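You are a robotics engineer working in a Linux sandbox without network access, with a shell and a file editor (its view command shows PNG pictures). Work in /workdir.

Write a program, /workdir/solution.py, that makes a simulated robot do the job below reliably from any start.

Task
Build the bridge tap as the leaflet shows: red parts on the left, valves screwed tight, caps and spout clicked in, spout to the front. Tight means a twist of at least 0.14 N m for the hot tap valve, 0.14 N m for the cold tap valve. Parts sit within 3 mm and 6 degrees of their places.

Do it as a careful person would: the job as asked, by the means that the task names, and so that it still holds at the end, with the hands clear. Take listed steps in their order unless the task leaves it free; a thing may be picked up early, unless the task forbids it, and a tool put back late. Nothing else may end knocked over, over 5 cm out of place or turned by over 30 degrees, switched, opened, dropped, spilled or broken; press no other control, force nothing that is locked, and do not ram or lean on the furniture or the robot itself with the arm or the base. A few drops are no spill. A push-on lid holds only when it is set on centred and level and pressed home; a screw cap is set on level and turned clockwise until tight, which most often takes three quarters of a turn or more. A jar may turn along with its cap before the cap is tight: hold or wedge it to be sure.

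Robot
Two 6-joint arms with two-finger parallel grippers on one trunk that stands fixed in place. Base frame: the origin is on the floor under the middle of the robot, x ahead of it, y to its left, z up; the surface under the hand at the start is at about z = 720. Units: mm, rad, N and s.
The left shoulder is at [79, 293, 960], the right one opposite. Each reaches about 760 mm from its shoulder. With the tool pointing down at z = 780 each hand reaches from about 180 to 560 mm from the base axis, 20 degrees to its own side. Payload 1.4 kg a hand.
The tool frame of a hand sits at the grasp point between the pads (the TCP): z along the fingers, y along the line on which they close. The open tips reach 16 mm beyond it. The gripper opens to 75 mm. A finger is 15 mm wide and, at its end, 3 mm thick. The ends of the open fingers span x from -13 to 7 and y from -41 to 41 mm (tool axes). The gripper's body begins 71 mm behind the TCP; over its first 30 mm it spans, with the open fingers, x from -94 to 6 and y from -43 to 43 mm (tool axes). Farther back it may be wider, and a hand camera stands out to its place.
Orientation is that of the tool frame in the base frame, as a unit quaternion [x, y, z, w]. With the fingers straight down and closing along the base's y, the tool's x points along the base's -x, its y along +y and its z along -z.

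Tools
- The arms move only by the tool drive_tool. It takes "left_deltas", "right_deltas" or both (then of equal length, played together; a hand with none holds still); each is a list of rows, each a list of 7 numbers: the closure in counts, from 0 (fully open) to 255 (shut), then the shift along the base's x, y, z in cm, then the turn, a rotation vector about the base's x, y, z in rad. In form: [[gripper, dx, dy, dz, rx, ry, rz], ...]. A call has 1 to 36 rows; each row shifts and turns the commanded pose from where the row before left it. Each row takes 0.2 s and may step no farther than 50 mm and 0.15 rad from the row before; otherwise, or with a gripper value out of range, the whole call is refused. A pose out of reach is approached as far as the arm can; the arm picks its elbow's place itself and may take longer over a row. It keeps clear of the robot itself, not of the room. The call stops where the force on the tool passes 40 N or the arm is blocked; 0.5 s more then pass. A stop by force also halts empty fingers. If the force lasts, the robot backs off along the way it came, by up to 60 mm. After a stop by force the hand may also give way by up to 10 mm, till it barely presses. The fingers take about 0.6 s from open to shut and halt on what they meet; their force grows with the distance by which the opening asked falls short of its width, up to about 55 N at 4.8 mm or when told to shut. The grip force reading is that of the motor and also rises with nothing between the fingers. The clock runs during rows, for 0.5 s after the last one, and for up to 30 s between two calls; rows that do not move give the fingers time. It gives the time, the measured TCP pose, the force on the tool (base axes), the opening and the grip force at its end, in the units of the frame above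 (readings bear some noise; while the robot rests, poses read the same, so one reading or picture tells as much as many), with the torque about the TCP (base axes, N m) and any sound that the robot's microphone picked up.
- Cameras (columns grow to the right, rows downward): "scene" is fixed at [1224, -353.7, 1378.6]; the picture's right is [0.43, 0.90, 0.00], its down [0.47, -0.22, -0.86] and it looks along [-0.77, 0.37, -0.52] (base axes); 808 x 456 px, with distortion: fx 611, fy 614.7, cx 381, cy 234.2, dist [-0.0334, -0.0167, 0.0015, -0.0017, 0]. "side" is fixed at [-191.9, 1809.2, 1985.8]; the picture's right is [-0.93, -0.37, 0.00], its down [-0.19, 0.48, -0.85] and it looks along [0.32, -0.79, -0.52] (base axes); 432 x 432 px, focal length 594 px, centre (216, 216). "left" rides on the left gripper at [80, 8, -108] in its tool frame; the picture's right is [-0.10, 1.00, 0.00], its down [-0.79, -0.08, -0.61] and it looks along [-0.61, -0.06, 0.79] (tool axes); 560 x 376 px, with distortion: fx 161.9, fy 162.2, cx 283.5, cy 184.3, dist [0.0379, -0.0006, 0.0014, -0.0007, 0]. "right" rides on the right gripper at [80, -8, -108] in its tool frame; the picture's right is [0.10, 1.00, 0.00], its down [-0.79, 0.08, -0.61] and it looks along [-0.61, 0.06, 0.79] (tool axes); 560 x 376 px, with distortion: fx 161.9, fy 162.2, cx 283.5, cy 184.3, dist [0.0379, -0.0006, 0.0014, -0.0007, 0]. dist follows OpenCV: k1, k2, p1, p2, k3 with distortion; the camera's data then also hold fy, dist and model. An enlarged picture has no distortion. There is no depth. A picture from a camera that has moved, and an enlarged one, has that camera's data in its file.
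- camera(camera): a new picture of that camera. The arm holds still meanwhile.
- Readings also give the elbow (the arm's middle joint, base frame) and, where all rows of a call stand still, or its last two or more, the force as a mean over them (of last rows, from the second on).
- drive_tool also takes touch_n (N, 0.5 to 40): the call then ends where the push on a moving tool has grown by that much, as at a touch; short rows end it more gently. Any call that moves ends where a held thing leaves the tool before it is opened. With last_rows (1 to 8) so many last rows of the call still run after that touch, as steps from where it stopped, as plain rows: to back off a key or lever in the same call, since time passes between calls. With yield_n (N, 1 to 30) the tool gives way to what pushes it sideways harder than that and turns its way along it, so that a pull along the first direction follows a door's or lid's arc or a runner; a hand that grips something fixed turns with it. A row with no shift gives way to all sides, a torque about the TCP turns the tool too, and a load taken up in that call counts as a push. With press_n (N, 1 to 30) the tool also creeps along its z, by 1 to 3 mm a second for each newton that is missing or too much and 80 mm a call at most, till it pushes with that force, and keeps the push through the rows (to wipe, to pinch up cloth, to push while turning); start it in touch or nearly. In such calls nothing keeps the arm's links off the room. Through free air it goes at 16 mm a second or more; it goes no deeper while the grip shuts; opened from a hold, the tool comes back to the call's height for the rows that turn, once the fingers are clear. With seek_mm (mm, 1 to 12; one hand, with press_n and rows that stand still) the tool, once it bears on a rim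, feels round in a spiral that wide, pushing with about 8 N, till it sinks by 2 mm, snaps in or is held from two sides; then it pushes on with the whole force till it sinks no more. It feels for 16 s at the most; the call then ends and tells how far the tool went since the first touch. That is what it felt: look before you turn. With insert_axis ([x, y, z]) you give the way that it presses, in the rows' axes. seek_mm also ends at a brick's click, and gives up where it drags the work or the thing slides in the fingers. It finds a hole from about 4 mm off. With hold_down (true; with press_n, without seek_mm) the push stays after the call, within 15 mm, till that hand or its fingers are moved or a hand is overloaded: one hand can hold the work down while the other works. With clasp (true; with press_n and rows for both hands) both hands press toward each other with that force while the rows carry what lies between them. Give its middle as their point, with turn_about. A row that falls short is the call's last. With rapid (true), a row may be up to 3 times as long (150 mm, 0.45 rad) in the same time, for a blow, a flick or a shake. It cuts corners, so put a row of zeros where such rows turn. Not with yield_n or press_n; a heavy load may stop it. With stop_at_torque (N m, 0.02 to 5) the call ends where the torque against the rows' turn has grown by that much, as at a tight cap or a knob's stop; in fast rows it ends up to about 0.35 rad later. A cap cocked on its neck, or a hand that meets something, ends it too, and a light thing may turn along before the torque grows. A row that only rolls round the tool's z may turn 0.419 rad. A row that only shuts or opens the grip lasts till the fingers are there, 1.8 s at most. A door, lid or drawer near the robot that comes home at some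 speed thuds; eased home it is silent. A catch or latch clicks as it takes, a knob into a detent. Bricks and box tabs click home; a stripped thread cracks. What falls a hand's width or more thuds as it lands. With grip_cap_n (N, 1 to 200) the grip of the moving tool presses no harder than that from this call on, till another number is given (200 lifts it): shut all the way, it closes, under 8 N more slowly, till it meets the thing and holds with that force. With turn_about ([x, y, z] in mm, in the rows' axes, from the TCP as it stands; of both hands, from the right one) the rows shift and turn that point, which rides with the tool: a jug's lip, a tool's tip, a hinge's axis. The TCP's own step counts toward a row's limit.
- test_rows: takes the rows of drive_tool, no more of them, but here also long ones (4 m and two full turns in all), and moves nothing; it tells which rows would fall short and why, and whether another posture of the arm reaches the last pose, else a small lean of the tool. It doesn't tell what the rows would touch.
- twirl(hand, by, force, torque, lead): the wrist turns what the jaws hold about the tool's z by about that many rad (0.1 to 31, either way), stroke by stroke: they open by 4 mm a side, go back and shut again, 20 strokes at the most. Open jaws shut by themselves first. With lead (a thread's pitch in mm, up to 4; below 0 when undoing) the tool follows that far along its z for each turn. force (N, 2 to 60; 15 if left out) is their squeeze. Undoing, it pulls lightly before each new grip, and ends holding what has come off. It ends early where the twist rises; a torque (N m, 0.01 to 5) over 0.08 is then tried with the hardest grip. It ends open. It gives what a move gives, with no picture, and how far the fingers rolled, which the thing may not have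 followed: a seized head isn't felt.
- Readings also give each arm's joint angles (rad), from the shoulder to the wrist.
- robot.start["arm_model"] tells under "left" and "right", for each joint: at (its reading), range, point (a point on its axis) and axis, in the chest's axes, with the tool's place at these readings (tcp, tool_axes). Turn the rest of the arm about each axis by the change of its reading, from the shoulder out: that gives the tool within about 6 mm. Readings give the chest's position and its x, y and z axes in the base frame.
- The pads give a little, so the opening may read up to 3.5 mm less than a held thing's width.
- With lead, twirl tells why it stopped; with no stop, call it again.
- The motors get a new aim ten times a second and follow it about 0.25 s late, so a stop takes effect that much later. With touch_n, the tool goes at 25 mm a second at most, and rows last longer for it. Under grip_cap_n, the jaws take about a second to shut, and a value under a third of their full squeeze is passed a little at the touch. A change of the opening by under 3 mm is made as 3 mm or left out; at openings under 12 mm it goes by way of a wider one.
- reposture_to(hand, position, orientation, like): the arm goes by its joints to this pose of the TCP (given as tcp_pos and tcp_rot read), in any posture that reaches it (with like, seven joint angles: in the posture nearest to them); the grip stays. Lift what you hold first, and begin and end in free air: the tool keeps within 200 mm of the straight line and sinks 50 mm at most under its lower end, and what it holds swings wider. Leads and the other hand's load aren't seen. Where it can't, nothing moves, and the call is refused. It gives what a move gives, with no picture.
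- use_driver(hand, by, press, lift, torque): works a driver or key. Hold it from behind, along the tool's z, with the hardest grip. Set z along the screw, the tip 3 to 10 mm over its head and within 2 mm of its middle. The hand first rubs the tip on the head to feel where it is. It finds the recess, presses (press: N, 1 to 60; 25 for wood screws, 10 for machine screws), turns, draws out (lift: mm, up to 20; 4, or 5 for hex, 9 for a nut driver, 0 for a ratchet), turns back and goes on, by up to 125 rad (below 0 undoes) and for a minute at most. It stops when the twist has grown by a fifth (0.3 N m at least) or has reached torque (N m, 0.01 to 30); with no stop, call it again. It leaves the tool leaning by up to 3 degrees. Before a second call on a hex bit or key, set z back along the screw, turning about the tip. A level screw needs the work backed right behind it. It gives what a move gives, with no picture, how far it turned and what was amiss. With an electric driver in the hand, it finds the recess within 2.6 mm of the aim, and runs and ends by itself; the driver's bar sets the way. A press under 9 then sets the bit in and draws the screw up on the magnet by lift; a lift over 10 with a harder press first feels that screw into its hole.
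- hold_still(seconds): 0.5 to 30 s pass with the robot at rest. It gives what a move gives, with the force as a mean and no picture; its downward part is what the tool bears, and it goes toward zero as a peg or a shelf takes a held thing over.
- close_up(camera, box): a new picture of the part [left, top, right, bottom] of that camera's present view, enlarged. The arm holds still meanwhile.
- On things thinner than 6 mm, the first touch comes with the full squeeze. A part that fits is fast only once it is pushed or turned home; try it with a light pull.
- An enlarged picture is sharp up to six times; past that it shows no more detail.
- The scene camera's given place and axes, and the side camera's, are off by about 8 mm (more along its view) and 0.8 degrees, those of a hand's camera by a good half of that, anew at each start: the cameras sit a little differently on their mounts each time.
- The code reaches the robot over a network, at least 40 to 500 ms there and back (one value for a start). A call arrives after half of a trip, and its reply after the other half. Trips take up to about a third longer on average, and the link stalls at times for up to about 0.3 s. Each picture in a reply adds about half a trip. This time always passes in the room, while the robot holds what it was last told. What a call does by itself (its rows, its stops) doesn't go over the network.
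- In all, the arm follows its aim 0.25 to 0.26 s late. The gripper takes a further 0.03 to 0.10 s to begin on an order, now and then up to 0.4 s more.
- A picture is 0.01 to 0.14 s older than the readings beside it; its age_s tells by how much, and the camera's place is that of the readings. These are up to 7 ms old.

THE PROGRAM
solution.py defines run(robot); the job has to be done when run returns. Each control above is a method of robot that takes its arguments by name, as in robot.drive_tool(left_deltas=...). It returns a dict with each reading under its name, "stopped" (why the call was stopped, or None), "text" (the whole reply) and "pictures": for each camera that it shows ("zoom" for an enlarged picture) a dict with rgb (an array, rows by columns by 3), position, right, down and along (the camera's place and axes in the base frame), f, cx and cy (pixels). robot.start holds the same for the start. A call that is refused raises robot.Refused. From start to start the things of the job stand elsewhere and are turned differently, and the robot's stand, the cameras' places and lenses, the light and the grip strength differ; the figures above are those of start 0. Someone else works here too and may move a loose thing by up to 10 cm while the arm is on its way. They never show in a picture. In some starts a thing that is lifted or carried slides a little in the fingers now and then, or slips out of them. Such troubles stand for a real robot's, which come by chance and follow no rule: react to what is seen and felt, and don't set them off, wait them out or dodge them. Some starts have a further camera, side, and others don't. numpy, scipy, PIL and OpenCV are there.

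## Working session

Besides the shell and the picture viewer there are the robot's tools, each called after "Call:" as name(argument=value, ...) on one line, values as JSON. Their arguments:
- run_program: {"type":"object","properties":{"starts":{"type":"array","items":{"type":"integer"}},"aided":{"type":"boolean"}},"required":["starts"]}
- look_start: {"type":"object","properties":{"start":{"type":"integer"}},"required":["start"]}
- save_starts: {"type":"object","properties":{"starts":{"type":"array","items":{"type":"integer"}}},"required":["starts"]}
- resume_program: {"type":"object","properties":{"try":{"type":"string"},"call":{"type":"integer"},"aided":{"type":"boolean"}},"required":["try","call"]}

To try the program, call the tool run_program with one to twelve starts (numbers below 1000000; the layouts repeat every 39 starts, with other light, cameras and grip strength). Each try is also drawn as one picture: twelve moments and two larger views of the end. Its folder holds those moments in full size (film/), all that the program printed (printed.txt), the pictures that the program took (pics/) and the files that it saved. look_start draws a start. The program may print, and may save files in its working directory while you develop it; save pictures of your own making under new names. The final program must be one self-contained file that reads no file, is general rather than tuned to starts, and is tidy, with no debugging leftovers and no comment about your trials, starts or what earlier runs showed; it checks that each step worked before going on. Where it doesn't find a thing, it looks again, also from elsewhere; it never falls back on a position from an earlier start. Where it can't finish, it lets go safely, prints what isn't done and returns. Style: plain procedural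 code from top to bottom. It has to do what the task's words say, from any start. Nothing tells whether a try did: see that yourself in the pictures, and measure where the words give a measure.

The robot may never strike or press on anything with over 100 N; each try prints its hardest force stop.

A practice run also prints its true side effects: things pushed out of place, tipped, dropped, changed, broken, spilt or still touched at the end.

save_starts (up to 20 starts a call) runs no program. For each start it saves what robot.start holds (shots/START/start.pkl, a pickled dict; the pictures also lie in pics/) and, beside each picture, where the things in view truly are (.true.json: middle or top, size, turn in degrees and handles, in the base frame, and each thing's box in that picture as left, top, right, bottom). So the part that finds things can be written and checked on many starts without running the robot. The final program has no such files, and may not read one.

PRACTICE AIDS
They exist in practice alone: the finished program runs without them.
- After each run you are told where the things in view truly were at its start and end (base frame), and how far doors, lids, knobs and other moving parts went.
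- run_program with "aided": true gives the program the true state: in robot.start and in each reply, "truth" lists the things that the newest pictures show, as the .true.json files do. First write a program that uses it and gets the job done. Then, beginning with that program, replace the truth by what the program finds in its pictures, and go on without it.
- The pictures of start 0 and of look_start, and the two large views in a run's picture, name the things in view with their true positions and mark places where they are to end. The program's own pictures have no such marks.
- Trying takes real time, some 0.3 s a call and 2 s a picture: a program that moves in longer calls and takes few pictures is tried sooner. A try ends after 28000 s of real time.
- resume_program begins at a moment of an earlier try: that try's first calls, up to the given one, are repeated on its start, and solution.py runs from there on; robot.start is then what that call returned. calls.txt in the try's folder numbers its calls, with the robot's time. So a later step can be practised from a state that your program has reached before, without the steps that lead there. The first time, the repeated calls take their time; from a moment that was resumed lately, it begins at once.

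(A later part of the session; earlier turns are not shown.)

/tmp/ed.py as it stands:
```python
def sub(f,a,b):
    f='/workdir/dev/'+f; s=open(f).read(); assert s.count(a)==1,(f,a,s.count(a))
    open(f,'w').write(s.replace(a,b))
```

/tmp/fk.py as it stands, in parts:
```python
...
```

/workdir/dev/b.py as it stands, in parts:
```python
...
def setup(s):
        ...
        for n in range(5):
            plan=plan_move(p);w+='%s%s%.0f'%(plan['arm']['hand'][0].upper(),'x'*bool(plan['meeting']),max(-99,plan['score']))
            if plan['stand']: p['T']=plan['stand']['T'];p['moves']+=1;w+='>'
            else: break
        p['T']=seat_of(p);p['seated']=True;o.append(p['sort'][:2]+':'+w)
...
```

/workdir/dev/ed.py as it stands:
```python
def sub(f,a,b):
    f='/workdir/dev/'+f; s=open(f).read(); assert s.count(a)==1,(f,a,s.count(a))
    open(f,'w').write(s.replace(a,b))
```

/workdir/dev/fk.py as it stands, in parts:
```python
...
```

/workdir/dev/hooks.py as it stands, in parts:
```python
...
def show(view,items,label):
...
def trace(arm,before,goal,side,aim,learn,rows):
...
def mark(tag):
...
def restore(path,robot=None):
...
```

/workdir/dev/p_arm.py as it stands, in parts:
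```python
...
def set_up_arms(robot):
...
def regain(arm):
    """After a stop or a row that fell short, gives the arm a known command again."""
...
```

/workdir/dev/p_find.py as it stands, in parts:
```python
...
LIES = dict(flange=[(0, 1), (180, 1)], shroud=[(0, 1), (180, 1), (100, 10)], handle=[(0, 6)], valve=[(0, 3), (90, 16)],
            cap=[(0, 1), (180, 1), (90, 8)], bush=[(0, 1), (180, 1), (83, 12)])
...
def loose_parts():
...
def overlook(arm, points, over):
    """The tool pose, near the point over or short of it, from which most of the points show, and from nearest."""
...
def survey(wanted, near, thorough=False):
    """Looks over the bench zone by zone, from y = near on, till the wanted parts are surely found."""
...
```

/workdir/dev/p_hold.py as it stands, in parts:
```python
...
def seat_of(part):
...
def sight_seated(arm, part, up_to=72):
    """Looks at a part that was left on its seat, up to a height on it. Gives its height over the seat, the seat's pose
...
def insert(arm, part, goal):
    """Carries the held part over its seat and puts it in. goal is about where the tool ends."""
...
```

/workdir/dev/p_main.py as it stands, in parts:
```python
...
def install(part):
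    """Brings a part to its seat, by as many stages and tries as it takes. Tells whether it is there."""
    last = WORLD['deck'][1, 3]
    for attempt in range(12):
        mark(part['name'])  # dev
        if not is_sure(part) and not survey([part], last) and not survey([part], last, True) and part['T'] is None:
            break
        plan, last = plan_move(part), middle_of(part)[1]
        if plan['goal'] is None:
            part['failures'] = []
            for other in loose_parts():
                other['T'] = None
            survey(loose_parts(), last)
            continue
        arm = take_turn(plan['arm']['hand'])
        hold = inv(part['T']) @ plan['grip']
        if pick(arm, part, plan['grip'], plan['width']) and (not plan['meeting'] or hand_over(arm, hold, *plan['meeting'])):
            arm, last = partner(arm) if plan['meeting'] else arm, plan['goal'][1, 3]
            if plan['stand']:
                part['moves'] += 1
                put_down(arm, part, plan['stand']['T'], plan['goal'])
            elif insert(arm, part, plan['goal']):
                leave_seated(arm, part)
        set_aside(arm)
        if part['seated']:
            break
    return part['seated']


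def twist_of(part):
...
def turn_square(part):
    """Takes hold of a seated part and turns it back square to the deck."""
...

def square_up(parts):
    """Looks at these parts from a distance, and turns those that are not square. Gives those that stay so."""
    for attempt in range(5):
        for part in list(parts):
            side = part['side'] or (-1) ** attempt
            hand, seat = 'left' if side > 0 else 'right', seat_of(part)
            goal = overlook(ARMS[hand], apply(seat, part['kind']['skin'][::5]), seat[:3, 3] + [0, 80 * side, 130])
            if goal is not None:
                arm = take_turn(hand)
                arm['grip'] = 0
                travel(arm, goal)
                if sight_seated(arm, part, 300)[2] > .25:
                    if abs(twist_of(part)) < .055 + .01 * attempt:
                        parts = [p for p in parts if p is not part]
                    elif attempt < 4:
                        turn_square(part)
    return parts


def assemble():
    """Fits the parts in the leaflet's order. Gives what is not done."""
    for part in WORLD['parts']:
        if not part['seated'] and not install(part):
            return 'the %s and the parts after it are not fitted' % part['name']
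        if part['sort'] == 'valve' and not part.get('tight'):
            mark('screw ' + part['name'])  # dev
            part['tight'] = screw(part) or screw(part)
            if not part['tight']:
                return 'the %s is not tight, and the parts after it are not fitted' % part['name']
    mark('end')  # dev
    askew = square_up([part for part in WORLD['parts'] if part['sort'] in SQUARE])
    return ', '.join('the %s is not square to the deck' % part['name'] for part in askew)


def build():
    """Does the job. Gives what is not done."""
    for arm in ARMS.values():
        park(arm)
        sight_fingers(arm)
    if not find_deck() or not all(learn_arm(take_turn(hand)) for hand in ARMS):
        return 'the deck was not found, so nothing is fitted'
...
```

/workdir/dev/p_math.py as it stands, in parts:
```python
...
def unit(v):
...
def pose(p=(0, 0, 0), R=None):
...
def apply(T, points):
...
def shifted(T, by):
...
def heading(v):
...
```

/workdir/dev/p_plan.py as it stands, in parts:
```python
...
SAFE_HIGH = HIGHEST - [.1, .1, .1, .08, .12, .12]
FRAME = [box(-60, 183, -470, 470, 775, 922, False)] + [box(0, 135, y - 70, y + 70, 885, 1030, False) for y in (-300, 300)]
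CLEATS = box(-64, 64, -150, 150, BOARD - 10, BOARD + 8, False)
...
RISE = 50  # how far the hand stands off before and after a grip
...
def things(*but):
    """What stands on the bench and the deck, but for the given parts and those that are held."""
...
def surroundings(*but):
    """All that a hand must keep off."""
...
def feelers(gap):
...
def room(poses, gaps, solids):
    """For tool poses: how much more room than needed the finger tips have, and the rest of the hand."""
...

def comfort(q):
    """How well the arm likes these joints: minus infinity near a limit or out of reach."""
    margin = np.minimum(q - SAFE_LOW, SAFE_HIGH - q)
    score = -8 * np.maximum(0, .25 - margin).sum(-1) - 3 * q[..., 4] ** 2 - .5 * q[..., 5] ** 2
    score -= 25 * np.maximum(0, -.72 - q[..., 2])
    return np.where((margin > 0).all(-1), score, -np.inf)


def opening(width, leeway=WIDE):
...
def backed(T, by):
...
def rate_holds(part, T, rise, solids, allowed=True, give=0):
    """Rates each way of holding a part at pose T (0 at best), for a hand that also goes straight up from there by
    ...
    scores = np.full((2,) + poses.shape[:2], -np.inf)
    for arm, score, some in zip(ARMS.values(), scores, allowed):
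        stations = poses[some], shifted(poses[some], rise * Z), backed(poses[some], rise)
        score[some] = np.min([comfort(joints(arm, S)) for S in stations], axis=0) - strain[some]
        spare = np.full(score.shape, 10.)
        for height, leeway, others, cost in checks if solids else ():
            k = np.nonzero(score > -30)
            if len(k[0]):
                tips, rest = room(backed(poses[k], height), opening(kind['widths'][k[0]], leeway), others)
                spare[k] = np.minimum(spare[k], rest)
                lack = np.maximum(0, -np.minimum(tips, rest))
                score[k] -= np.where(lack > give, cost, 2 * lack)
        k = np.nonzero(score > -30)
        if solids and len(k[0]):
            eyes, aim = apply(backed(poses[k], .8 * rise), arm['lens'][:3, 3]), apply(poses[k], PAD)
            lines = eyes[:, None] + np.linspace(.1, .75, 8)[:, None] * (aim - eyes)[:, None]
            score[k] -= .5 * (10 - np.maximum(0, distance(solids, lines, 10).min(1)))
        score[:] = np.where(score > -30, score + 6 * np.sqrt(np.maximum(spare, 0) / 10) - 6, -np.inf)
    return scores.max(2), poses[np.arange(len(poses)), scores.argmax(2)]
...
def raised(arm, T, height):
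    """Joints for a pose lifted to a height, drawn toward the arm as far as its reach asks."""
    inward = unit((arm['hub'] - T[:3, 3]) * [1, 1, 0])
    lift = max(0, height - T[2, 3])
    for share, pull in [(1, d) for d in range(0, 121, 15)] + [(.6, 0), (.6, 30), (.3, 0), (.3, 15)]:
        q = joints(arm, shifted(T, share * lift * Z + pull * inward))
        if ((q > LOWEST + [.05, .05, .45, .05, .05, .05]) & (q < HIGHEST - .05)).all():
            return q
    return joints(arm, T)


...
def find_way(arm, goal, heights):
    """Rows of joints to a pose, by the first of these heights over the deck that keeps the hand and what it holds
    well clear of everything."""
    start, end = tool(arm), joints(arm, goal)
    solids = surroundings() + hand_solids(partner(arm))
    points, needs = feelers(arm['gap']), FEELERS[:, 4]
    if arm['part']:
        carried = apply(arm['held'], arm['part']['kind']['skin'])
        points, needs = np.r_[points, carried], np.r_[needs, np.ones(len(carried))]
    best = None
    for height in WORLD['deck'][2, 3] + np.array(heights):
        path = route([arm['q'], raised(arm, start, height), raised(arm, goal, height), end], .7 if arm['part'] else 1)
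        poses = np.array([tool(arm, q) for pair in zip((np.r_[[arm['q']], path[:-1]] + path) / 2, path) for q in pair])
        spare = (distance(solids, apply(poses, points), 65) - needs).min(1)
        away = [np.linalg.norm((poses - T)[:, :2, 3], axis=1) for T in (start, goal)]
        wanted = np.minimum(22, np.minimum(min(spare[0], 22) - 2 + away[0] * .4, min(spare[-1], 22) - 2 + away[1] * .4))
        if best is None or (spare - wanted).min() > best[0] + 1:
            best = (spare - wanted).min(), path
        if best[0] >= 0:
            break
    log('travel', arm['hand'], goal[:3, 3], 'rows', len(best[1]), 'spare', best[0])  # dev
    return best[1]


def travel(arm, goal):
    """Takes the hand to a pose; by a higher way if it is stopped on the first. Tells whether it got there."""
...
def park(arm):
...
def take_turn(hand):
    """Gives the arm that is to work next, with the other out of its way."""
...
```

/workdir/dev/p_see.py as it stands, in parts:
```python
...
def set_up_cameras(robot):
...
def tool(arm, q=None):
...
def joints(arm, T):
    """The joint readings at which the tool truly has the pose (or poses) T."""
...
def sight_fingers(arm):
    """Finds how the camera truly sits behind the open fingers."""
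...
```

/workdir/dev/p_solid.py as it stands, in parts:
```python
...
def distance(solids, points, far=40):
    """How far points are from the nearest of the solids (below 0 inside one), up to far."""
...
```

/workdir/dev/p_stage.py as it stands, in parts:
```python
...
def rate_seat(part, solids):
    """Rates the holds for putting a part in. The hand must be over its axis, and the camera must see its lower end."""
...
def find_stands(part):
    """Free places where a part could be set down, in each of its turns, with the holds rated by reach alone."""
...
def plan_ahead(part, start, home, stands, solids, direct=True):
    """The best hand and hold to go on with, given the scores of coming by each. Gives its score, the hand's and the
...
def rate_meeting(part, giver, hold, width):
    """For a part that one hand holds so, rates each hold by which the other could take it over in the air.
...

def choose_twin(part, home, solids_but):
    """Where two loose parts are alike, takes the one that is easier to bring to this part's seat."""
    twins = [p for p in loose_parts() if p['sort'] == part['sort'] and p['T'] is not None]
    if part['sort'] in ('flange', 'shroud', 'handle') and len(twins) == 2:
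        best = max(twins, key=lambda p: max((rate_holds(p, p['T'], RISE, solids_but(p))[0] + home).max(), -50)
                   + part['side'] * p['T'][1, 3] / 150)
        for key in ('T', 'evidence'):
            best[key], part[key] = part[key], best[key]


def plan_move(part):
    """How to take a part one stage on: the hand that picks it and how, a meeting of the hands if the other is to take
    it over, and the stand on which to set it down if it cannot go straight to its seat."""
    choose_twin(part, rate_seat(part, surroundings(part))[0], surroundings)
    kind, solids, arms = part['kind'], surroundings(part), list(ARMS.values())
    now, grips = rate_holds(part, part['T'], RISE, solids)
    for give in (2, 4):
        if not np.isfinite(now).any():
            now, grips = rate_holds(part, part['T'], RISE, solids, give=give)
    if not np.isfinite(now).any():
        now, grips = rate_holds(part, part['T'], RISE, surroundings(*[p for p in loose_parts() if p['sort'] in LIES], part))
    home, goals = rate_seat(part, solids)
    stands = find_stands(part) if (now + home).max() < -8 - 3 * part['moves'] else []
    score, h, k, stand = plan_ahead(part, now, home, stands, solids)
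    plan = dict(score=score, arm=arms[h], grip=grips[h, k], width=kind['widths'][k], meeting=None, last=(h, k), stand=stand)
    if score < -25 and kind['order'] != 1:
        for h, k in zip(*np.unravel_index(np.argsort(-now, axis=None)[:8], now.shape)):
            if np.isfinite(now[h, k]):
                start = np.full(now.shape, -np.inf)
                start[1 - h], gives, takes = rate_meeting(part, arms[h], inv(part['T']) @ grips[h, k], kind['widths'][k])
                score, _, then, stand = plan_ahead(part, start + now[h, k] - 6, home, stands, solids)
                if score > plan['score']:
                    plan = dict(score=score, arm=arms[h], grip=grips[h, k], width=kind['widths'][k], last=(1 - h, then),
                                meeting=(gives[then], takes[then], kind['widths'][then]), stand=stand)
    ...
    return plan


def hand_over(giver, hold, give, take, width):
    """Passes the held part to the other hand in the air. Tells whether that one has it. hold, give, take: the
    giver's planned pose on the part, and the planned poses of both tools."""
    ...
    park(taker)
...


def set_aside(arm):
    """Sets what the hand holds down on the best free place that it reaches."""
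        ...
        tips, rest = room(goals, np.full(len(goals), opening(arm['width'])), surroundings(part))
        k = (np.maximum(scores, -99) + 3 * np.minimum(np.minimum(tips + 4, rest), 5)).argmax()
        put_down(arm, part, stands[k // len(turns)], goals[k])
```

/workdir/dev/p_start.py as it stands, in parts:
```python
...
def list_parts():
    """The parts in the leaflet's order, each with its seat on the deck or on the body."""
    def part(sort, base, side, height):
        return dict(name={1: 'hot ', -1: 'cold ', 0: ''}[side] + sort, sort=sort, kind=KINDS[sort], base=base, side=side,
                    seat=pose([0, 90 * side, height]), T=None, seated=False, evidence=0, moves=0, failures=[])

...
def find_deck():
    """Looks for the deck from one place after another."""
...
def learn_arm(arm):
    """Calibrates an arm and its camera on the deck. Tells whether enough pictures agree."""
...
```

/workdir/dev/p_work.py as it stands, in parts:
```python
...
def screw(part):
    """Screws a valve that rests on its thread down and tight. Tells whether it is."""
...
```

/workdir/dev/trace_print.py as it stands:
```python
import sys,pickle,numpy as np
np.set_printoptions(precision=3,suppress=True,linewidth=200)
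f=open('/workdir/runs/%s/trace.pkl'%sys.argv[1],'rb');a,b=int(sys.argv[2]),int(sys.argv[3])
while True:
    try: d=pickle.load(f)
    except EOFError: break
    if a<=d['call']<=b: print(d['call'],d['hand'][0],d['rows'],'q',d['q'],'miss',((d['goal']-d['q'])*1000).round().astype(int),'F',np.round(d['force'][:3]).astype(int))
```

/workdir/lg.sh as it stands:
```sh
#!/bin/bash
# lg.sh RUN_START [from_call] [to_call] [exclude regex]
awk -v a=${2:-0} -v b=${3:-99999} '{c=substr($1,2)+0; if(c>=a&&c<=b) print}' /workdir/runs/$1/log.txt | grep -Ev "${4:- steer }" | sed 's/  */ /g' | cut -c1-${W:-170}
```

```bash
cd /workdir; grep -l LOST runs/03[01]_*/log.txt; grep -h "REPLY" runs/03[01]_*/log.txt | sed -E 's/^\[[0-9 ]*\] REPLY //; s/row [0-9]+//; s/\] .*//' | cut -c1-150 | sort | uniq -c | sort -rn | head -20; cd dev; python3 - <<'E'
from ed import sub
s=open('p_main.py').read()
i=s.index('def square_up(parts):')
s=s[:i]+'''def square_up(parts):
    """Looks at these parts from a distance, and turns those that are not square."""
    for attempt in range(5):
        for part in [part for part in parts if not part['square']]:
            side = part['side'] or (-1) ** attempt
            hand, seat = 'left' if side > 0 else 'right', seat_of(part)
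            goal = overlook(ARMS[hand], apply(seat, part['kind']['skin'][::5]), seat[:3, 3] + [0, 80 * side, 130])
            if goal is not None:
                arm = take_turn(hand)
                arm['grip'] = 0
                if travel(arm, goal) and sight_seated(arm, part, 300)[2] > .25:
                    part['square'] = abs(twist_of(part)) < .055 + .01 * attempt
                    if not part['square'] and attempt < 4:
                        turn_square(part)


def assemble():
    """Fits the parts in the leaflet's order, as far as it gets."""
    for part in WORLD['parts']:
        if not part['seated'] and not install(part):
            return
        if not part['tight']:
            mark('screw ' + part['name'])  # dev
            part['tight'] = screw(part) or screw(part)
            if not part['tight']:
                return
    mark('end')  # dev
    square_up(WORLD['parts'])


def build():
    for arm in ARMS.values():
        park(arm)
        sight_fingers(arm)
    if find_deck() and all(learn_arm(take_turn(hand)) for hand in ARMS):
        mark('calibrated')  # dev
        survey(WORLD['parts'], WORLD['deck'][1, 3] - 1)
        assemble()
    else:
        print('The deck was not found.')


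def run(robot):
    set_up_arms(robot)
    set_up_cameras(robot)
    WORLD.update(deck=pose([600, 0, 720 - TABLE]), parts=list_parts(), rests=[], blocked=[])
    try:
        build()
    except robot.Refused as refusal:
        print('The robot refused a call:', refusal)
        for arm in ARMS.values():
            regain(arm)
    for arm in ARMS.values():
        set_aside(arm)
        park(arm)
    faults = ['the %s is not %s' % (part['name'], state) for part in WORLD['parts']
              for state in [state for state in ('seated', 'tight', 'square') if not part[state]][:1]]
    print('Not done: ' + ', '.join(faults) + '.' if faults else 'The tap is built.')
'''
open('p_main.py','w').write(s)
sub('p_start.py','''seat=pose([0, 90 * side, height]), T=None, seated=False, evidence=0, moves=0, failures=[])''',
'''seat=pose([0, 90 * side, height]), T=None, evidence=0, moves=0, failures=[],
                    seated=False, tight=sort != 'valve', square=sort not in SQUARE)''')
E
cat > build.py <<'E'
import re,ast
order='math solid fit arm parts see plan hold work find stage start main'.split()
head=open('/workdir/dev/head.txt').read()
out=[]
for n in order:
    L=[l for l in open('/workdir/dev/p_%s.py'%n).read().split('\n') if not l.endswith('# dev') and not re.match(r'from p_\w+ import \*',l)]
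    out.append('\n'.join(L).strip('\n'))
s=head+'\n\n\n'.join(out)+'\n'
ast.parse(s)
open('/workdir/dev/final.py','w').write(s)
print(len(s.split('\n')),'lines; longest',max(map(len,s.split('\n'))), [w for w in('log(','show(','mark(','trace(','hooks') if re.search(r'\b'+re.escape(w),s)])
E
cat > head.txt <<'E'
"""Builds the bridge tap.

Each hand's camera is calibrated on the deck, and the loose parts are found by fitting their outlines to its pictures.
Every part is then picked, turned over or passed on where need be, steered onto its seat by eye and checked there.
"""
E
python3 build.py; python3 -m pyflakes final.py 2>&1 | head; cd ..; timeout 500 python3 /tmp/fk.py 3 2>&1 | tail -3
```

```text
runs/031_start14/log.txt
runs/031_start18/log.txt
runs/031_start26/log.txt
     28 ['stopped in  (left hand): the torque grew by the amount asked; the commanded pose is now the measured one'
     24 ['heard: snap'
     19 ['stopped in  (right hand): the torque grew by the amount asked; the commanded pose is now the measured one'
      8 ['stopped in  (left hand): the arm was blocked; the commanded pose is now the measured one'
      2 ['stopped in  (right hand): the held thing left the tool; the commanded pose is now the measured one'
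      2 ['stopped in  (right hand): the arm was blocked; the commanded pose is now the measured one'
      2 ['stopped in  (left hand): the held thing left the tool; the commanded pose is now the measured one'
      2 ['heard: snap', 'stopped in  (left hand): the arm was blocked; the commanded pose is now the measured one'
      1 ['the right forearm leant on something, up to 5 N'
      1 ['the right forearm leant on something, up to 4 N'
      1 ['the right forearm leant on something, up to 22 N', 'stopped in  (right hand): the arm was blocked; the commanded pose is now the measured one'
      1 ['stopped in  (right hand): the arm was blocked (hand on something outside); the commanded pose is now the measured one'
      1 ['stopped in  (left hand): the force on the tool passed its limit at 40 N (the readings are from after the stop); the commanded pose is now the measur
      1 ['stopped in  (left hand): the force on the tool passed its limit at 121 N (the readings are from after the stop); the commanded pose is now the measu
      1 ['stopped in  (left hand): the arm was blocked (hand on something outside); the commanded pose is now the measured one'
2073 lines; longest 138 ['log(']
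python3.13: No module named pyflakes
The deck was not found.
Not done: the hot flange is not seated, the cold flange is not seated, the body is not seated, the hot valve is not seated, the cold valve is not seated, the hot shroud is not seated, the cold shroud is not seated, the hot handle is not seated, the cold handle is not seated, the hot cap is not seated, the cold cap is not seated, the bush is not seated, the spout is not seated.
```

```bash
cd /workdir; grep -n -B4 -A2 -E "leant|something outside" runs/03[01]_*/log.txt | sed 's/  */ /g' | cut -c6-200; grep -B3 -A6 "LOST" runs/031_*/log.txt | grep -v -E "spot|scan|overlook|paint" | sed 's/  */ /g' | cut -c10-150
```

```text
031_start15/log.txt-218-[153 334] line up 0 off [-370.16 208.9 ] 21.27 tilt [-1.82 19.51 -0.01]
031_start15/log.txt-219-[153 334] MARK lined cold flange cpu 71
031_start15/log.txt-220-[154 335] travel right [ 255.66 -222.76 786.06] rows 14 spare 4.68
031_start15/log.txt-221-[156 339] #90 hold 0.82 [-6.8 0.3 20. ]
031_start15/log.txt:222:[157 342] REPLY ['the right forearm leant on something, up to 22 N', 'stopped in row 9 (right hand): the arm was blocked; the commanded pose is now the measured one'] [[0.
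031_start15/log.txt:223:[160 346] REPLY ['the right forearm leant on something, up to 4 N'] []
031_start15/log.txt-224-[161 348] steer 3 [-0.31 0.13 -4.19 -0.2 -0.02 0.04]
031_start15/log.txt:225:[162 349] REPLY ['the right forearm leant on something, up to 5 N'] []
031_start15/log.txt-226-[162 349] put down, over by 33.42
031_start15/log.txt-227-[163 352] travel right [ 280.35 -403.6 783.63] rows 41 spare 1.99

031_start18/log.txt-207-[146 334] #93 seat 0.55 [-0.7 -1.5 0.1] held 0.55 [10.8 0.4 15.9] at [ 4.4 -0.9 15.7]
031_start18/log.txt-208-[146 334] press 9.00 12 1.20
031_start18/log.txt-209-[148 341] #94 seat 0.54 [ 0.3 0. -0.1] held 0.54 [10.8 0.4 15.9] at [ 4.5 -1.2 14.5]
031_start18/log.txt-210-[148 341] press 9.00 18 1.20
031_start18/log.txt:211:[149 344] REPLY ['stopped in row 11 (left hand): the arm was blocked (hand on something outside); the commanded pose is now the measured one'] [[-0.8, 1.4, 2.2], [0.25, 0.
031_start18/log.txt-212-[151 345] #95 seat 0.54 [0.5 0.6 0.6] held 0.51 [10.8 0.4 15.8] at [ 3.6 -1.4 14.3]
031_start18/log.txt-213-[153 348] #96 seat 0.49 [-0.2 1.2 -1.5] held 0.57 [10.3 0.3 16.7] at [-2.3 1.1 39.1]

031_start18/log.txt-615-[693 1421] gripped cold shroud 45.80 37
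031_start18/log.txt-616-[694 1422] MARK cold shroud cpu 113
031_start18/log.txt-617-[694 1422] PLAN cold shroud -13.03 right None 14 (np.int64(1), np.int64(13)) -12.84 -0.19
031_start18/log.txt-618-[694 1422] travel right [ 591.35 -290.63 801. ] rows 19 spare 1.94
031_start18/log.txt:619:[695 1430] REPLY ['stopped in row 27 (right hand): the arm was blocked (hand on something outside); the commanded pose is now the measured one'] [[0.2, -0.6, -0.2], [0.04,
031_start18/log.txt-620-[697 1431] #242 cold shroud 0.16 [-15.45 -11.29 28.33]
031_start18/log.txt-621-[697 1431] MARK cold shroud cpu 114
start14/log.txt-[487 1198] steer 0 [-0.8 0.4 -0.24 -0.01 0.06 0.05]
start14/log.txt-[488 1199] gripped cold handle 21.90 22.60
start14/log.txt-[489 1202] REPLY ['stopped in row 8 (right hand): the held thing left the tool; the commanded pose is now the measured one'] 
start14/log.txt:[490 1203] LOST cold handle 0.00
start14/log.txt-[490 1203] MARK cold handle cpu 94
start14/log.txt-[490 1203] travel right [ 310.75 -315.39 966.89] rows 14 spare 5.00
start14/log.txt-[493 1208] SURVEY cold handle138:415,-273,745,T0 hot cap88:427,-73,741,T0 cold cap104:409,-147,741,T0 bush99:255,121,734,T82 

start18/log.txt-[266 563] steer 2 [-0.31 -0.58 -0.27 -0.32 -0.04 -0.19]
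start18/log.txt-[267 564] gripped body 33.90 35
start18/log.txt-[268 566] REPLY ['stopped in row 8 (left hand): the held thing left the tool; the commanded pose is now the measured one'] [[
start18/log.txt:[269 567] LOST body 0.00
start18/log.txt-[269 567] MARK body cpu 79
start18/log.txt-[269 567] travel left [313.38 145.83 967.33] rows 15 spare 5.00
start18/log.txt-[271 572] #138 find body 144 [434. 18. 739.]
start18/log.txt-[273 572] #139 ends -20.5

start18/log.txt-[766 1557] steer 1 [ 0.56 -0.05 0.55 -0.63 -0.39 -0.01]
start18/log.txt-[767 1558] gripped hot handle 22.00 22.60
start18/log.txt-[768 1561] REPLY ['stopped in row 8 (left hand): the held thing left the tool; the commanded pose is now the measured one'] [
start18/log.txt:[769 1562] LOST hot handle 0.00
start18/log.txt-[769 1562] MARK hot handle cpu 125
start18/log.txt-[769 1562] travel left [270. 470. 987.33] rows 26 spare 5.00
start18/log.txt-[770 1568] travel right [ 343.38 -194.17 967.33] rows 19 spare 5.00

start26/log.txt-[442 988] REPLY ['stopped in row 7 (right hand): the held thing left the tool; the commanded pose is now the measured one'] [
start26/log.txt-[446 994] steer 3 [-0.23 -0.62 -3.15 -0.03 0.21 0.01]
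start26/log.txt-[447 995] put down, over by 18.61
start26/log.txt:[448 998] LOST hot shroud 0.00
start26/log.txt-[448 998] MARK hot shroud cpu 91
start26/log.txt-[448 998] travel right [ 282.15 -157.51 968.52] rows 19 spare 5.00
start26/log.txt-[451 1003] SURVEY hot shroud124:408,-25,728,T0 cold shroud145:411,-140,729,T0 hot handle72:527,-84,746,T0 cold handle89:507,-
```

```bash
cd /workdir; W=170 ./lg.sh 031_start15 136 170 "paint|spot|scan|overlook"; python3 dev/trace_print.py 031_start15 148 163; W=150 ./lg.sh 031_start18 128 160 "paint|spot|scan|overlook|steer"; W=150 ./lg.sh 031_start18 668 700 "paint|spot|scan|overlook"
```

```text
[136 296] travel left [257.04 57.4 963.55] rows 26 spare 5.00
[140 302] SURVEY cold flange97:182,59,722,T0 body85:423,-57,770,T0 hot valve84:643,-262,768,T0 cold valve104:642,-327,766,T0 hot shroud165:325,-27,723,T0 cold shroud154:4
[140 302] PLAN cold flange -4.57 right None 0 (np.int64(1), np.int64(2)) -1.05 -3.52
[140 302] travel left [270. 470. 983.55] rows 26 spare 5.00
[141 312] travel right [187.14 59.92 785.73] rows 28 spare 5.00
[143 319] #87 cold flange 0.78 [-5.4 -0.47 0.05]
[144 321] steer 0 [-0.65 0.15 0.13 0.13 0.09 -0.01]
[145 321] #88 cold flange 0.78 [0.4 0.1 0.37]
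[149 328] steer 3 [-0.61 0.04 0.03 0.12 0.33 -0.21]
[150 330] gripped cold flange 52.10 54
[151 332] travel right [ 553.04 -157.02 834.65] rows 27 spare 1.59
[153 334] #89 seat 0.69 [-0.1 0. -4.4] held 0.70 [-7.7 0.5 22.1] at [-374. 200.6 55.7]
[153 334] line up 0 off [-370.16 208.9 ] 21.27 tilt [-1.82 19.51 -0.01]
[153 334] MARK lined cold flange cpu 71
[154 335] travel right [ 255.66 -222.76 786.06] rows 14 spare 4.68
[156 339] #90 hold 0.82 [-6.8 0.3 20. ]
[157 342] REPLY ['the right forearm leant on something, up to 22 N', 'stopped in row 9 (right hand): the arm was blocked; the commanded pose is now the measured one'] [[0
[160 346] REPLY ['the right forearm leant on something, up to 4 N'] []
[161 348] steer 3 [-0.31 0.13 -4.19 -0.2 -0.02 0.04]
[162 349] REPLY ['the right forearm leant on something, up to 5 N'] []
[162 349] put down, over by 33.42
[163 352] travel right [ 280.35 -403.6 783.63] rows 41 spare 1.99
[166 362] #91 hold 0.81 [-6.7 0.3 20.1]
[170 369] steer 3 [-0.3 0.53 -3.49 -0.61 0.05 -0.03]
148 r 1 q [ 1.026  1.103 -0.263 -0.593  0.41  -0.913] miss [ 2  0  0  2  1 -2] F [-2 -2  1]
149 r 1 q [ 1.03   1.104 -0.264 -0.592  0.405 -0.913] miss [ 2 -1  1  0  1 -1] F [-2 -2  0]
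151 r 8 q [ 1.026  1.005 -0.27  -0.483  0.405 -0.911] miss [  3 -15   6   3   0  -2] F [ 2  3 -2]
152 r 27 q [ 1.026  0.908 -0.344 -0.335  0.381 -0.909] miss [-926   84 -148 -298  126 -775] F [ 1 -1 -1]
154 r 2 q [ 1.026  0.897 -0.348 -0.323  0.382 -0.909] miss [ 0  9  2 -9 -1  0] F [ 0  0 -3]
155 r 14 q [ 0.722  0.906  0.155 -0.316 -0.311  0.216] miss [  2  41  -2 -60 -17  12] F [ 1  0 -2]
158 r 10 q [ 0.706  1.002  0.099 -0.337 -0.313  0.216] miss [  9 110 -31 -80  -8   0] F [ 1  1 -1]
159 r 4 q [ 0.708  1.05   0.099 -0.392 -0.317  0.218] miss [-2  4  0 -5  2  0] F [-1 -1  2]
160 r 3 q [ 0.707  1.059  0.091 -0.4   -0.321  0.227] miss [  0  35   8 -47   2  -5] F [0 0 7]
161 r 3 q [ 0.708  1.064  0.085 -0.391 -0.32   0.223] miss [  0  35   6 -49   2  -1] F [-1 -1  8]
163 r 6 q [ 0.714  1.009  0.106 -0.343 -0.312  0.213] miss [  1 -18   6   5  -9   3] F [ 1  1 -3]
[129 302] #86 seat 0.48 [ 1. 1.3 -1.7] held 0.57 [10.4 0.3 16.5] at [-5.4 2.6 41.9]
[129 302] line up 0 off [-7.26 3.12] 7.94 tilt [-1.19 -5.29 0.03]
[133 308] #87 seat 0.48 [-1.7 -0.6 -0.7] held 0.62 [10.2 0.2 16.9] at [ 4.6 -0.9 45.3]
[133 308] line up 1 off [2.13 0.09] 11.26 tilt [ 0.1 0.31 -0. ]
[135 310] #88 seat 0.51 [-0.6 1. 0.3] held 0.60 [10.2 0.3 16.7] at [ 1.4 -1.2 39.7]
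[135 310] line up 2 off [ 0.15 -0.77] 5.70 tilt [-0.43 -0.86 0. ]
[135 310] MARK lined hot flange cpu 70
[137 311] #89 seat 0.49 [-0.4 -0.8 -1. ] held 0.58 [10.4 0.3 16.5] at [-1.1 0.1 28.9]
[140 316] #90 seat 0.55 [-4.4 2.4 -2.1] held 0.54 [10.5 0.3 16.1] at [ 3.7 -0.7 16.1]
[140 316] press 9.00 3 1.20
[142 322] #91 seat 0.54 [-0.4 0.7 0.6] held 0.49 [10.5 0.3 16.2] at [ 4.7 -1.2 16.5]
[142 322] press 9.00 5 1.20
[144 328] #92 seat 0.51 [ 0.6 0.8 -0. ] held 0.51 [10.5 0.3 16.3] at [ 4.7 -1.1 16.5]
[144 328] press 9.00 8 1.20
[146 334] #93 seat 0.55 [-0.7 -1.5 0.1] held 0.55 [10.8 0.4 15.9] at [ 4.4 -0.9 15.7]
[146 334] press 9.00 12 1.20
[148 341] #94 seat 0.54 [ 0.3 0. -0.1] held 0.54 [10.8 0.4 15.9] at [ 4.5 -1.2 14.5]
[148 341] press 9.00 18 1.20
[149 344] REPLY ['stopped in row 11 (left hand): the arm was blocked (hand on something outside); the commanded pose is now the measured one'] [[-0.8,
[151 345] #95 seat 0.54 [0.5 0.6 0.6] held 0.51 [10.8 0.4 15.8] at [ 3.6 -1.4 14.3]
[153 348] #96 seat 0.49 [-0.2 1.2 -1.5] held 0.57 [10.3 0.3 16.7] at [-2.3 1.1 39.1]
[153 348] line up 0 off [-3.54 1.44] 5.14 tilt [ 0.06 -2.9 0.01]
[156 352] #97 seat 0.50 [-1.4 0.1 -0.7] held 0.58 [10.2 0.2 16.9] at [ 2.8 -1.3 38.8]
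[156 352] line up 1 off [ 1.69 -0.9 ] 4.76 tilt [-0.21 -0.42 0. ]
[158 354] #98 seat 0.52 [-0.1 -0.4 -0.1] held 0.60 [10.2 0.3 16.8] at [ 1.7 0.1 39.6]
[158 354] line up 2 off [0.39 0.59] 5.58 tilt [-0.04 -0.12 0. ]
[158 354] MARK lined hot flange cpu 72
[160 356] #99 seat 0.60 [ 1.1 -0.3 -0.8] held 0.59 [10.4 0.3 16.5] at [-2. 1.7 28.1]
[670 1368] #234 seated 0.67 0.58 off [-1.4 -0.4 0.3] h -0.3 yaw -16.6
[670 1368] MARK cold shroud cpu 107
[670 1368] PLAN cold shroud -17.86 right [ 400.27 -114.17 719.33] 14 (np.int64(1), np.int64(5)) -8.96 -inf
[670 1368] travel left [270. 470. 987.33] rows 21 spare 2.22
[671 1375] travel right [ 594.32 -292.08 805.04] rows 22 spare 5.00
[673 1383] #235 cold shroud 0.64 [ 4.39 6.55 -1.41]
[678 1391] steer 4 [-1.26 0.38 0.15 -0.31 0.06 0.14]
[679 1391] #236 cold shroud 0.06 [ 9.42 2.51 -5.52]
[679 1391] MARK cold shroud cpu 109
[679 1391] travel right [ 343.38 -344.17 967.33] rows 25 spare 1.93
[683 1398] SURVEY cold shroud69:585,-290,743,T0 hot handle109:472,-239,737,T21 cold handle81:532,-373,746,T0 hot cap57:544,-221,742,T0 cold cap80:545,
[683 1398] PLAN cold shroud -25.52 right [ 400.27 -114.17 719.33] 14 (np.int64(1), np.int64(6)) -16.65 -inf
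[683 1398] travel right [ 585.59 -290.48 802.12] rows 22 spare 5.00
[685 1408] #240 cold shroud 0.62 [ 4.73 -4.76 1.87]
[686 1410] steer 0 [-0.85 0.37 -0.17 -0.25 0.08 -0.16]
[687 1410] #241 cold shroud 0.52 [ 5.95 -0.43 0.4 ]
[693 1421] steer 5 [-4.69 -0.03 -5.63 -0.61 0.71 -0.16]
[693 1421] gripped cold shroud 45.80 37
[694 1422] MARK cold shroud cpu 113
[694 1422] PLAN cold shroud -13.03 right None 14 (np.int64(1), np.int64(13)) -12.84 -0.19
[694 1422] travel right [ 591.35 -290.63 801. ] rows 19 spare 1.94
[695 1430] REPLY ['stopped in row 27 (right hand): the arm was blocked (hand on something outside); the commanded pose is now the measured one'] [[0.2
[697 1431] #242 cold shroud 0.16 [-15.45 -11.29 28.33]
[697 1431] MARK cold shroud cpu 114
[697 1431] travel right [ 343.38 -344.17 967.33] rows 16 spare 5.00
```

```bash
cd /workdir; python3 - <<'E'
import sys;sys.path.insert(0,'/workdir/dev')
import hooks
from p_main import *
hooks.restore('/workdir/runs/031_start15/m/0153.pkl')
arm=ARMS['right']
for p in WORLD['parts'][:4]: print(p['name'],p['T'][:3,3].round(),np.degrees(heading(p['T'][:3,0])).round())
for q in ([0.708,1.05,0.099,-0.392,-0.317,0.218],[0.708,1.064,0.085,-0.391,-0.32,0.223]):
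    R,p=np.eye(3),arm['hub'];P=[]
    for a,ax,l in zip(q,AXES,LINKS):
        R=R@rot(ax*a);p=p+R@l;P.append(p)
    P=np.array(P);print(P.round(),distance(things(),P,200).round())
    T=tool(arm,np.array(q));print(room(T[None],np.array([52.]),surroundings()))
E
python3 - <<'E'
import cv2
a=cv2.imread('/workdir/shots/31/pics/000_scene.png')[0:280,480:808];b=cv2.imread('/workdir/shots/36/pics/000_scene.png')[0:280,0:400]
import numpy as np
cv2.imwrite('/tmp/m.png',cv2.resize(np.hstack([a,b]),None,fx=1.6,fy=1.6))
E
```

```text
hot flange [561.  27. 764.] -32.0
cold flange [178.  60. 717.] -0.0
body [424. -58. 732.] -3.0
hot valve [ 643. -262.  754.] -3.0
[[  75. -287.  960.]
 [ 249. -138. 1091.]
 [ 367.  -37.  892.]
 [ 328.  -70.  839.]
 [ 328.  -70.  839.]
 [ 263. -206.  755.]] [200. 200.  93.  84.  84.  64.]
(array([27.94]), array([2.48]))
[[  75. -287.  960.]
 [ 251. -137. 1088.]
 [ 368.  -36.  889.]
 [ 330.  -69.  835.]
 [ 330.  -69.  835.]
 [ 265. -205.  753.]] [200. 200.  90.  82.  82.  61.]
(array([25.08]), array([0.35]))
```

View /tmp/m.png

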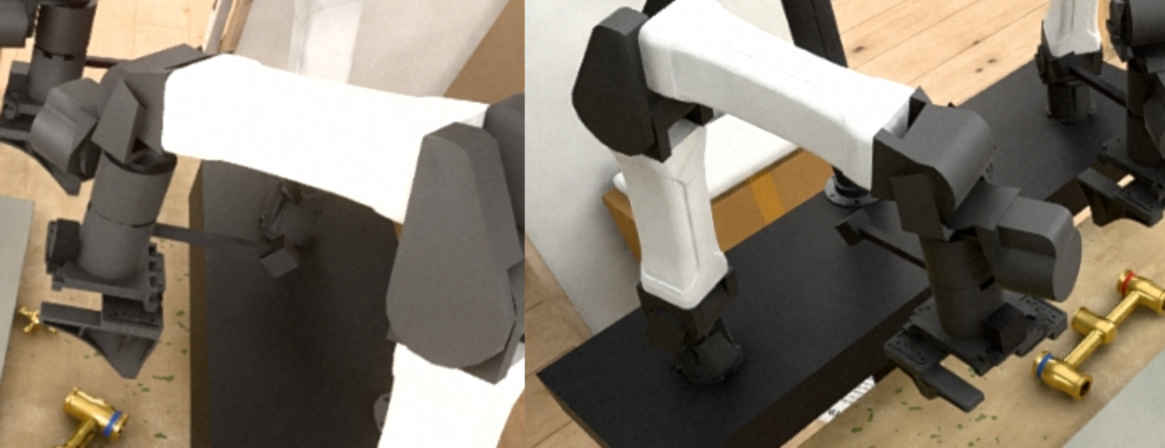

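```bash
cd /workdir/dev; python3 - <<'E'
from ed import sub
sub('p_plan.py',"FRAME = [box(-60, 183, -470, 470, 775, 922, False)] + [box(0, 135, y - 70, y + 70, 885, 1030, False) for y in (-300, 300)]",
"""FRAME = [box(-60, 183, -470, 470, 775, 922, False), box(-60, 162, -450, 450, 792, 903, False)]  # with and without leeway
FRAME += [box(0, 135, y - 70, y + 70, 885, 1030, False) for y in (-300, 300)]""")
sub('p_plan.py','''def comfort(q):''','''def wrist_room(arm, poses, solids):
    """For tool poses: how much more room than needed the motor has that juts from the wrist."""
    roll = np.nan_to_num(joints(arm, poses)[:, 5:])
    jut = poses[:, :3, 0] * np.cos(roll) + poses[:, :3, 1] * np.sin(roll)
    return distance(solids, apply(poses, LINKS[5]) - 55 * jut, 70) - 44


def comfort(q):''')
sub('p_plan.py','''                tips, rest = room(backed(poses[k], height), opening(kind['widths'][k[0]], leeway), others)
''','''                tips, rest = room(backed(poses[k], height), opening(kind['widths'][k[0]], leeway), others)
                rest = np.minimum(rest, wrist_room(arm, backed(poses[k], height), others))
''')
sub('p_plan.py','''        spare = (distance(solids, apply(poses, points), 65) - needs).min(1)
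''','''        spare = np.minimum((distance(solids, apply(poses, points), 65) - needs).min(1), wrist_room(arm, poses, solids))
''')
sub('p_plan.py','''    """Joints for a pose lifted to a height, drawn toward the arm as far as its reach asks."""
    inward = unit((arm['hub'] - T[:3, 3]) * [1, 1, 0])
''','''    """Joints for a pose lifted to a height, clear of the frame and drawn toward the arm as far as its reach asks."""
    points = apply(T, feelers(arm['gap']))
    T = shifted(T, X * (205 - points[points[:, 2] < 920, 0].min(initial=205)))
    inward = unit((arm['hub'] - T[:3, 3]) * [1, 1, 0])
''')
sub('p_stage.py','''        k = (np.maximum(scores''','''        rest = np.minimum(rest, wrist_room(arm, goals, surroundings(part)))
        k = (np.maximum(scores''')
s=open('p_stage.py').read()
i=s.index('def plan_move(part):');j=s.index('def hand_over(')
s=s[:i]+'''def plan_stage(part, now, grips, home, stands, solids):
    """The best next stage, given the scores and poses of the grips on the part where it is."""
    kind, arms = part['kind'], list(ARMS.values())
    score, h, k, stand = plan_ahead(part, now, home, stands, solids)
    plan = dict(score=score, arm=arms[h], grip=grips[h, k], width=kind['widths'][k], meeting=None, last=(h, k), stand=stand)
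    if score < -25 and kind['order'] != 1:
        for h, k in zip(*np.unravel_index(np.argsort(-now, axis=None)[:8], now.shape)):
            if np.isfinite(now[h, k]):
                start = np.full(now.shape, -np.inf)
                start[1 - h], gives, takes = rate_meeting(part, arms[h], inv(part['T']) @ grips[h, k], kind['widths'][k])
                score, _, then, stand = plan_ahead(part, start + now[h, k] - 6, home, stands, solids)
                if score > plan['score']:
                    plan = dict(score=score, arm=arms[h], grip=grips[h, k], width=kind['widths'][k], last=(1 - h, then),
                                meeting=(gives[then], takes[then], kind['widths'][then]), stand=stand)
    return plan


def plan_move(part):
    """How to take a part one stage on, if it can be: the hand that picks it and how, a meeting of the hands if the
    other is to take it over, and the stand on which to set it down if it cannot go straight to its seat. Where there
    is too little room round the part, it asks for less and less."""
    choose_twin(part, rate_seat(part, surroundings(part))[0])
    solids, fixed = surroundings(part), surroundings(*[p for p in loose_parts() if p['sort'] in LIES], part)
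    home, goals = rate_seat(part, solids)
    stands = []
    for others, give in ((solids, 0), (solids, 2), (solids[1:], 2), (solids[1:], 4), (fixed[1:], 0)):
        now, grips = rate_holds(part, part['T'], RISE, others, give=give)
        if np.isfinite(now).any():
            if not stands and (now + home).max() < -8 - 3 * part['moves']:
                stands = find_stands(part)
            plan = plan_stage(part, now, grips, home, stands, solids)
            log('PLAN', part['name'], plan['score'], plan['arm']['hand'], 'meeting' * bool(plan['meeting']), plan['stand'] and plan['stand']['T'][:3, 3], len(stands), [int(k) for k in plan['last']], now[plan['last']], home[plan['last']], len(solids) - len(others), give)  # dev
            if np.isfinite(plan['score']):
                return dict(plan, goal=(plan['stand']['poses'] if plan['stand'] else goals)[plan['last']])


'''+s[j:]
open('p_stage.py','w').write(s)
sub('p_stage.py',"def choose_twin(part, home, solids_but):","def choose_twin(part, home):")
sub('p_stage.py',"RISE, solids_but(p))","RISE, surroundings(p))")
sub('p_main.py',"        if plan['goal'] is None:","        if plan is None:")
sub('b.py',"plan=plan_move(p);w+=","plan=plan_move(p)\n            if plan is None: w+='NONE';break\n            w+=")
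E
cd ..; cat > /tmp/near.py <<'E'
import sys;sys.path.insert(0,'/workdir/dev')
import b,hooks,p_plan,time
from sv import *
hooks.S['quiet']=True
for k in (0,5,7,9,11):
  w=''
  for x,y in ((175,60),(185,-200),(200,300),(215,0),(235,-320)):
    b.setup(3);p=WORLD['parts'][k];t=time.time()
    for f in WORLD['parts'][:k]: f['T']=seat_of(f);f['seated']=True
    if k in (0,5,7): f=WORLD['parts'][k+1];f['T']=seat_of(f);f['seated']=True
    p['T']=pose([x,y,720]);w+=' | '
    for n in range(5):
        plan=plan_move(p)
        if plan is None: w+='NONE';break
        w+='%s%s%.0f'%(plan['arm']['hand'][0].upper(),'x'*bool(plan['meeting']),plan['score'])
        if plan['stand']: p['T']=plan['stand']['T'];p['moves']+=1;w+='>'
        else: break
  print(p['name'],w,flush=True)
E
python3 /tmp/near.py > /tmp/b1.txt 2>&1 & python3 dev/b.py 6 8 10 13 14 18 24 25 26 27 31 32 36| sed -E 's/ [a-z]{2}:[LR]-?[0-4]( |$)/ /g; s/ [a-z]{2}:[LR]-?[0-4]( |$)/ /g; s/ [a-z]{2}:[LR]-?[0-4]( |$)/ /g'; wait; cat /tmp/b1.txt
```

```text
6 bo:R-7 ha:R-8>L-1 sp:L-16 12s
8 bo:R-7 sh:Rx-10 sp:L-11 23s
10 fl:L-6>R-0 bo:L-7 sh:R-12 sp:L-11 14s
13 bo:L-13>L-5 ca:R-0 sp:L-16 16s
14 ha:L-2 bu:Lx-14 sp:L-12 12s
18 bo:L-7 ha:R-14>L-8 ha:R-10>R-4 ca:R-9>L-3 sp:L-38>L-22 14s
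24 fl:L-7>R-0 ca:L-0 bu:Lx-10 sp:L-11 15s
25 bo:L-8 sh:R-6>L-0 sh:Rx-10 sp:L-12 15s
26 bo:R-21>L-6 va:R-7 bu:L-1 sp:L-33>L-17 10s
27 bo:R-17>R-9 ha:R-7>R-1 sp:L-11 8s
31 fl:L-7>R-0 bo:L-30>L-22>R-4 ca:R-0 sp:L-10 11s
32 bo:L-32>R-26>L-5 ca:R-0 sp:L-16 11s
36 bo:R-34>R-33>L-19>R-5 ca:R-0 sp:L-11 16s
hot flange  | L-15 | R-10>L-0 | L-8 | L-9 | R-7>L-1
hot shroud  | L-16>L-0 | R-9>L-0 | L-9>L-0 | R-11>L-0 | R-7>L-0
hot handle  | NONE | NONE | NONE | R-23 | R-12>L-1
hot cap  | L-11>L-0 | R-10>L-0 | L-9>L-0 | L-11>L-0 | L-4
bush  | L-9>L-0 | L-7 | L-8>L-0 | L-9 | L-4
```

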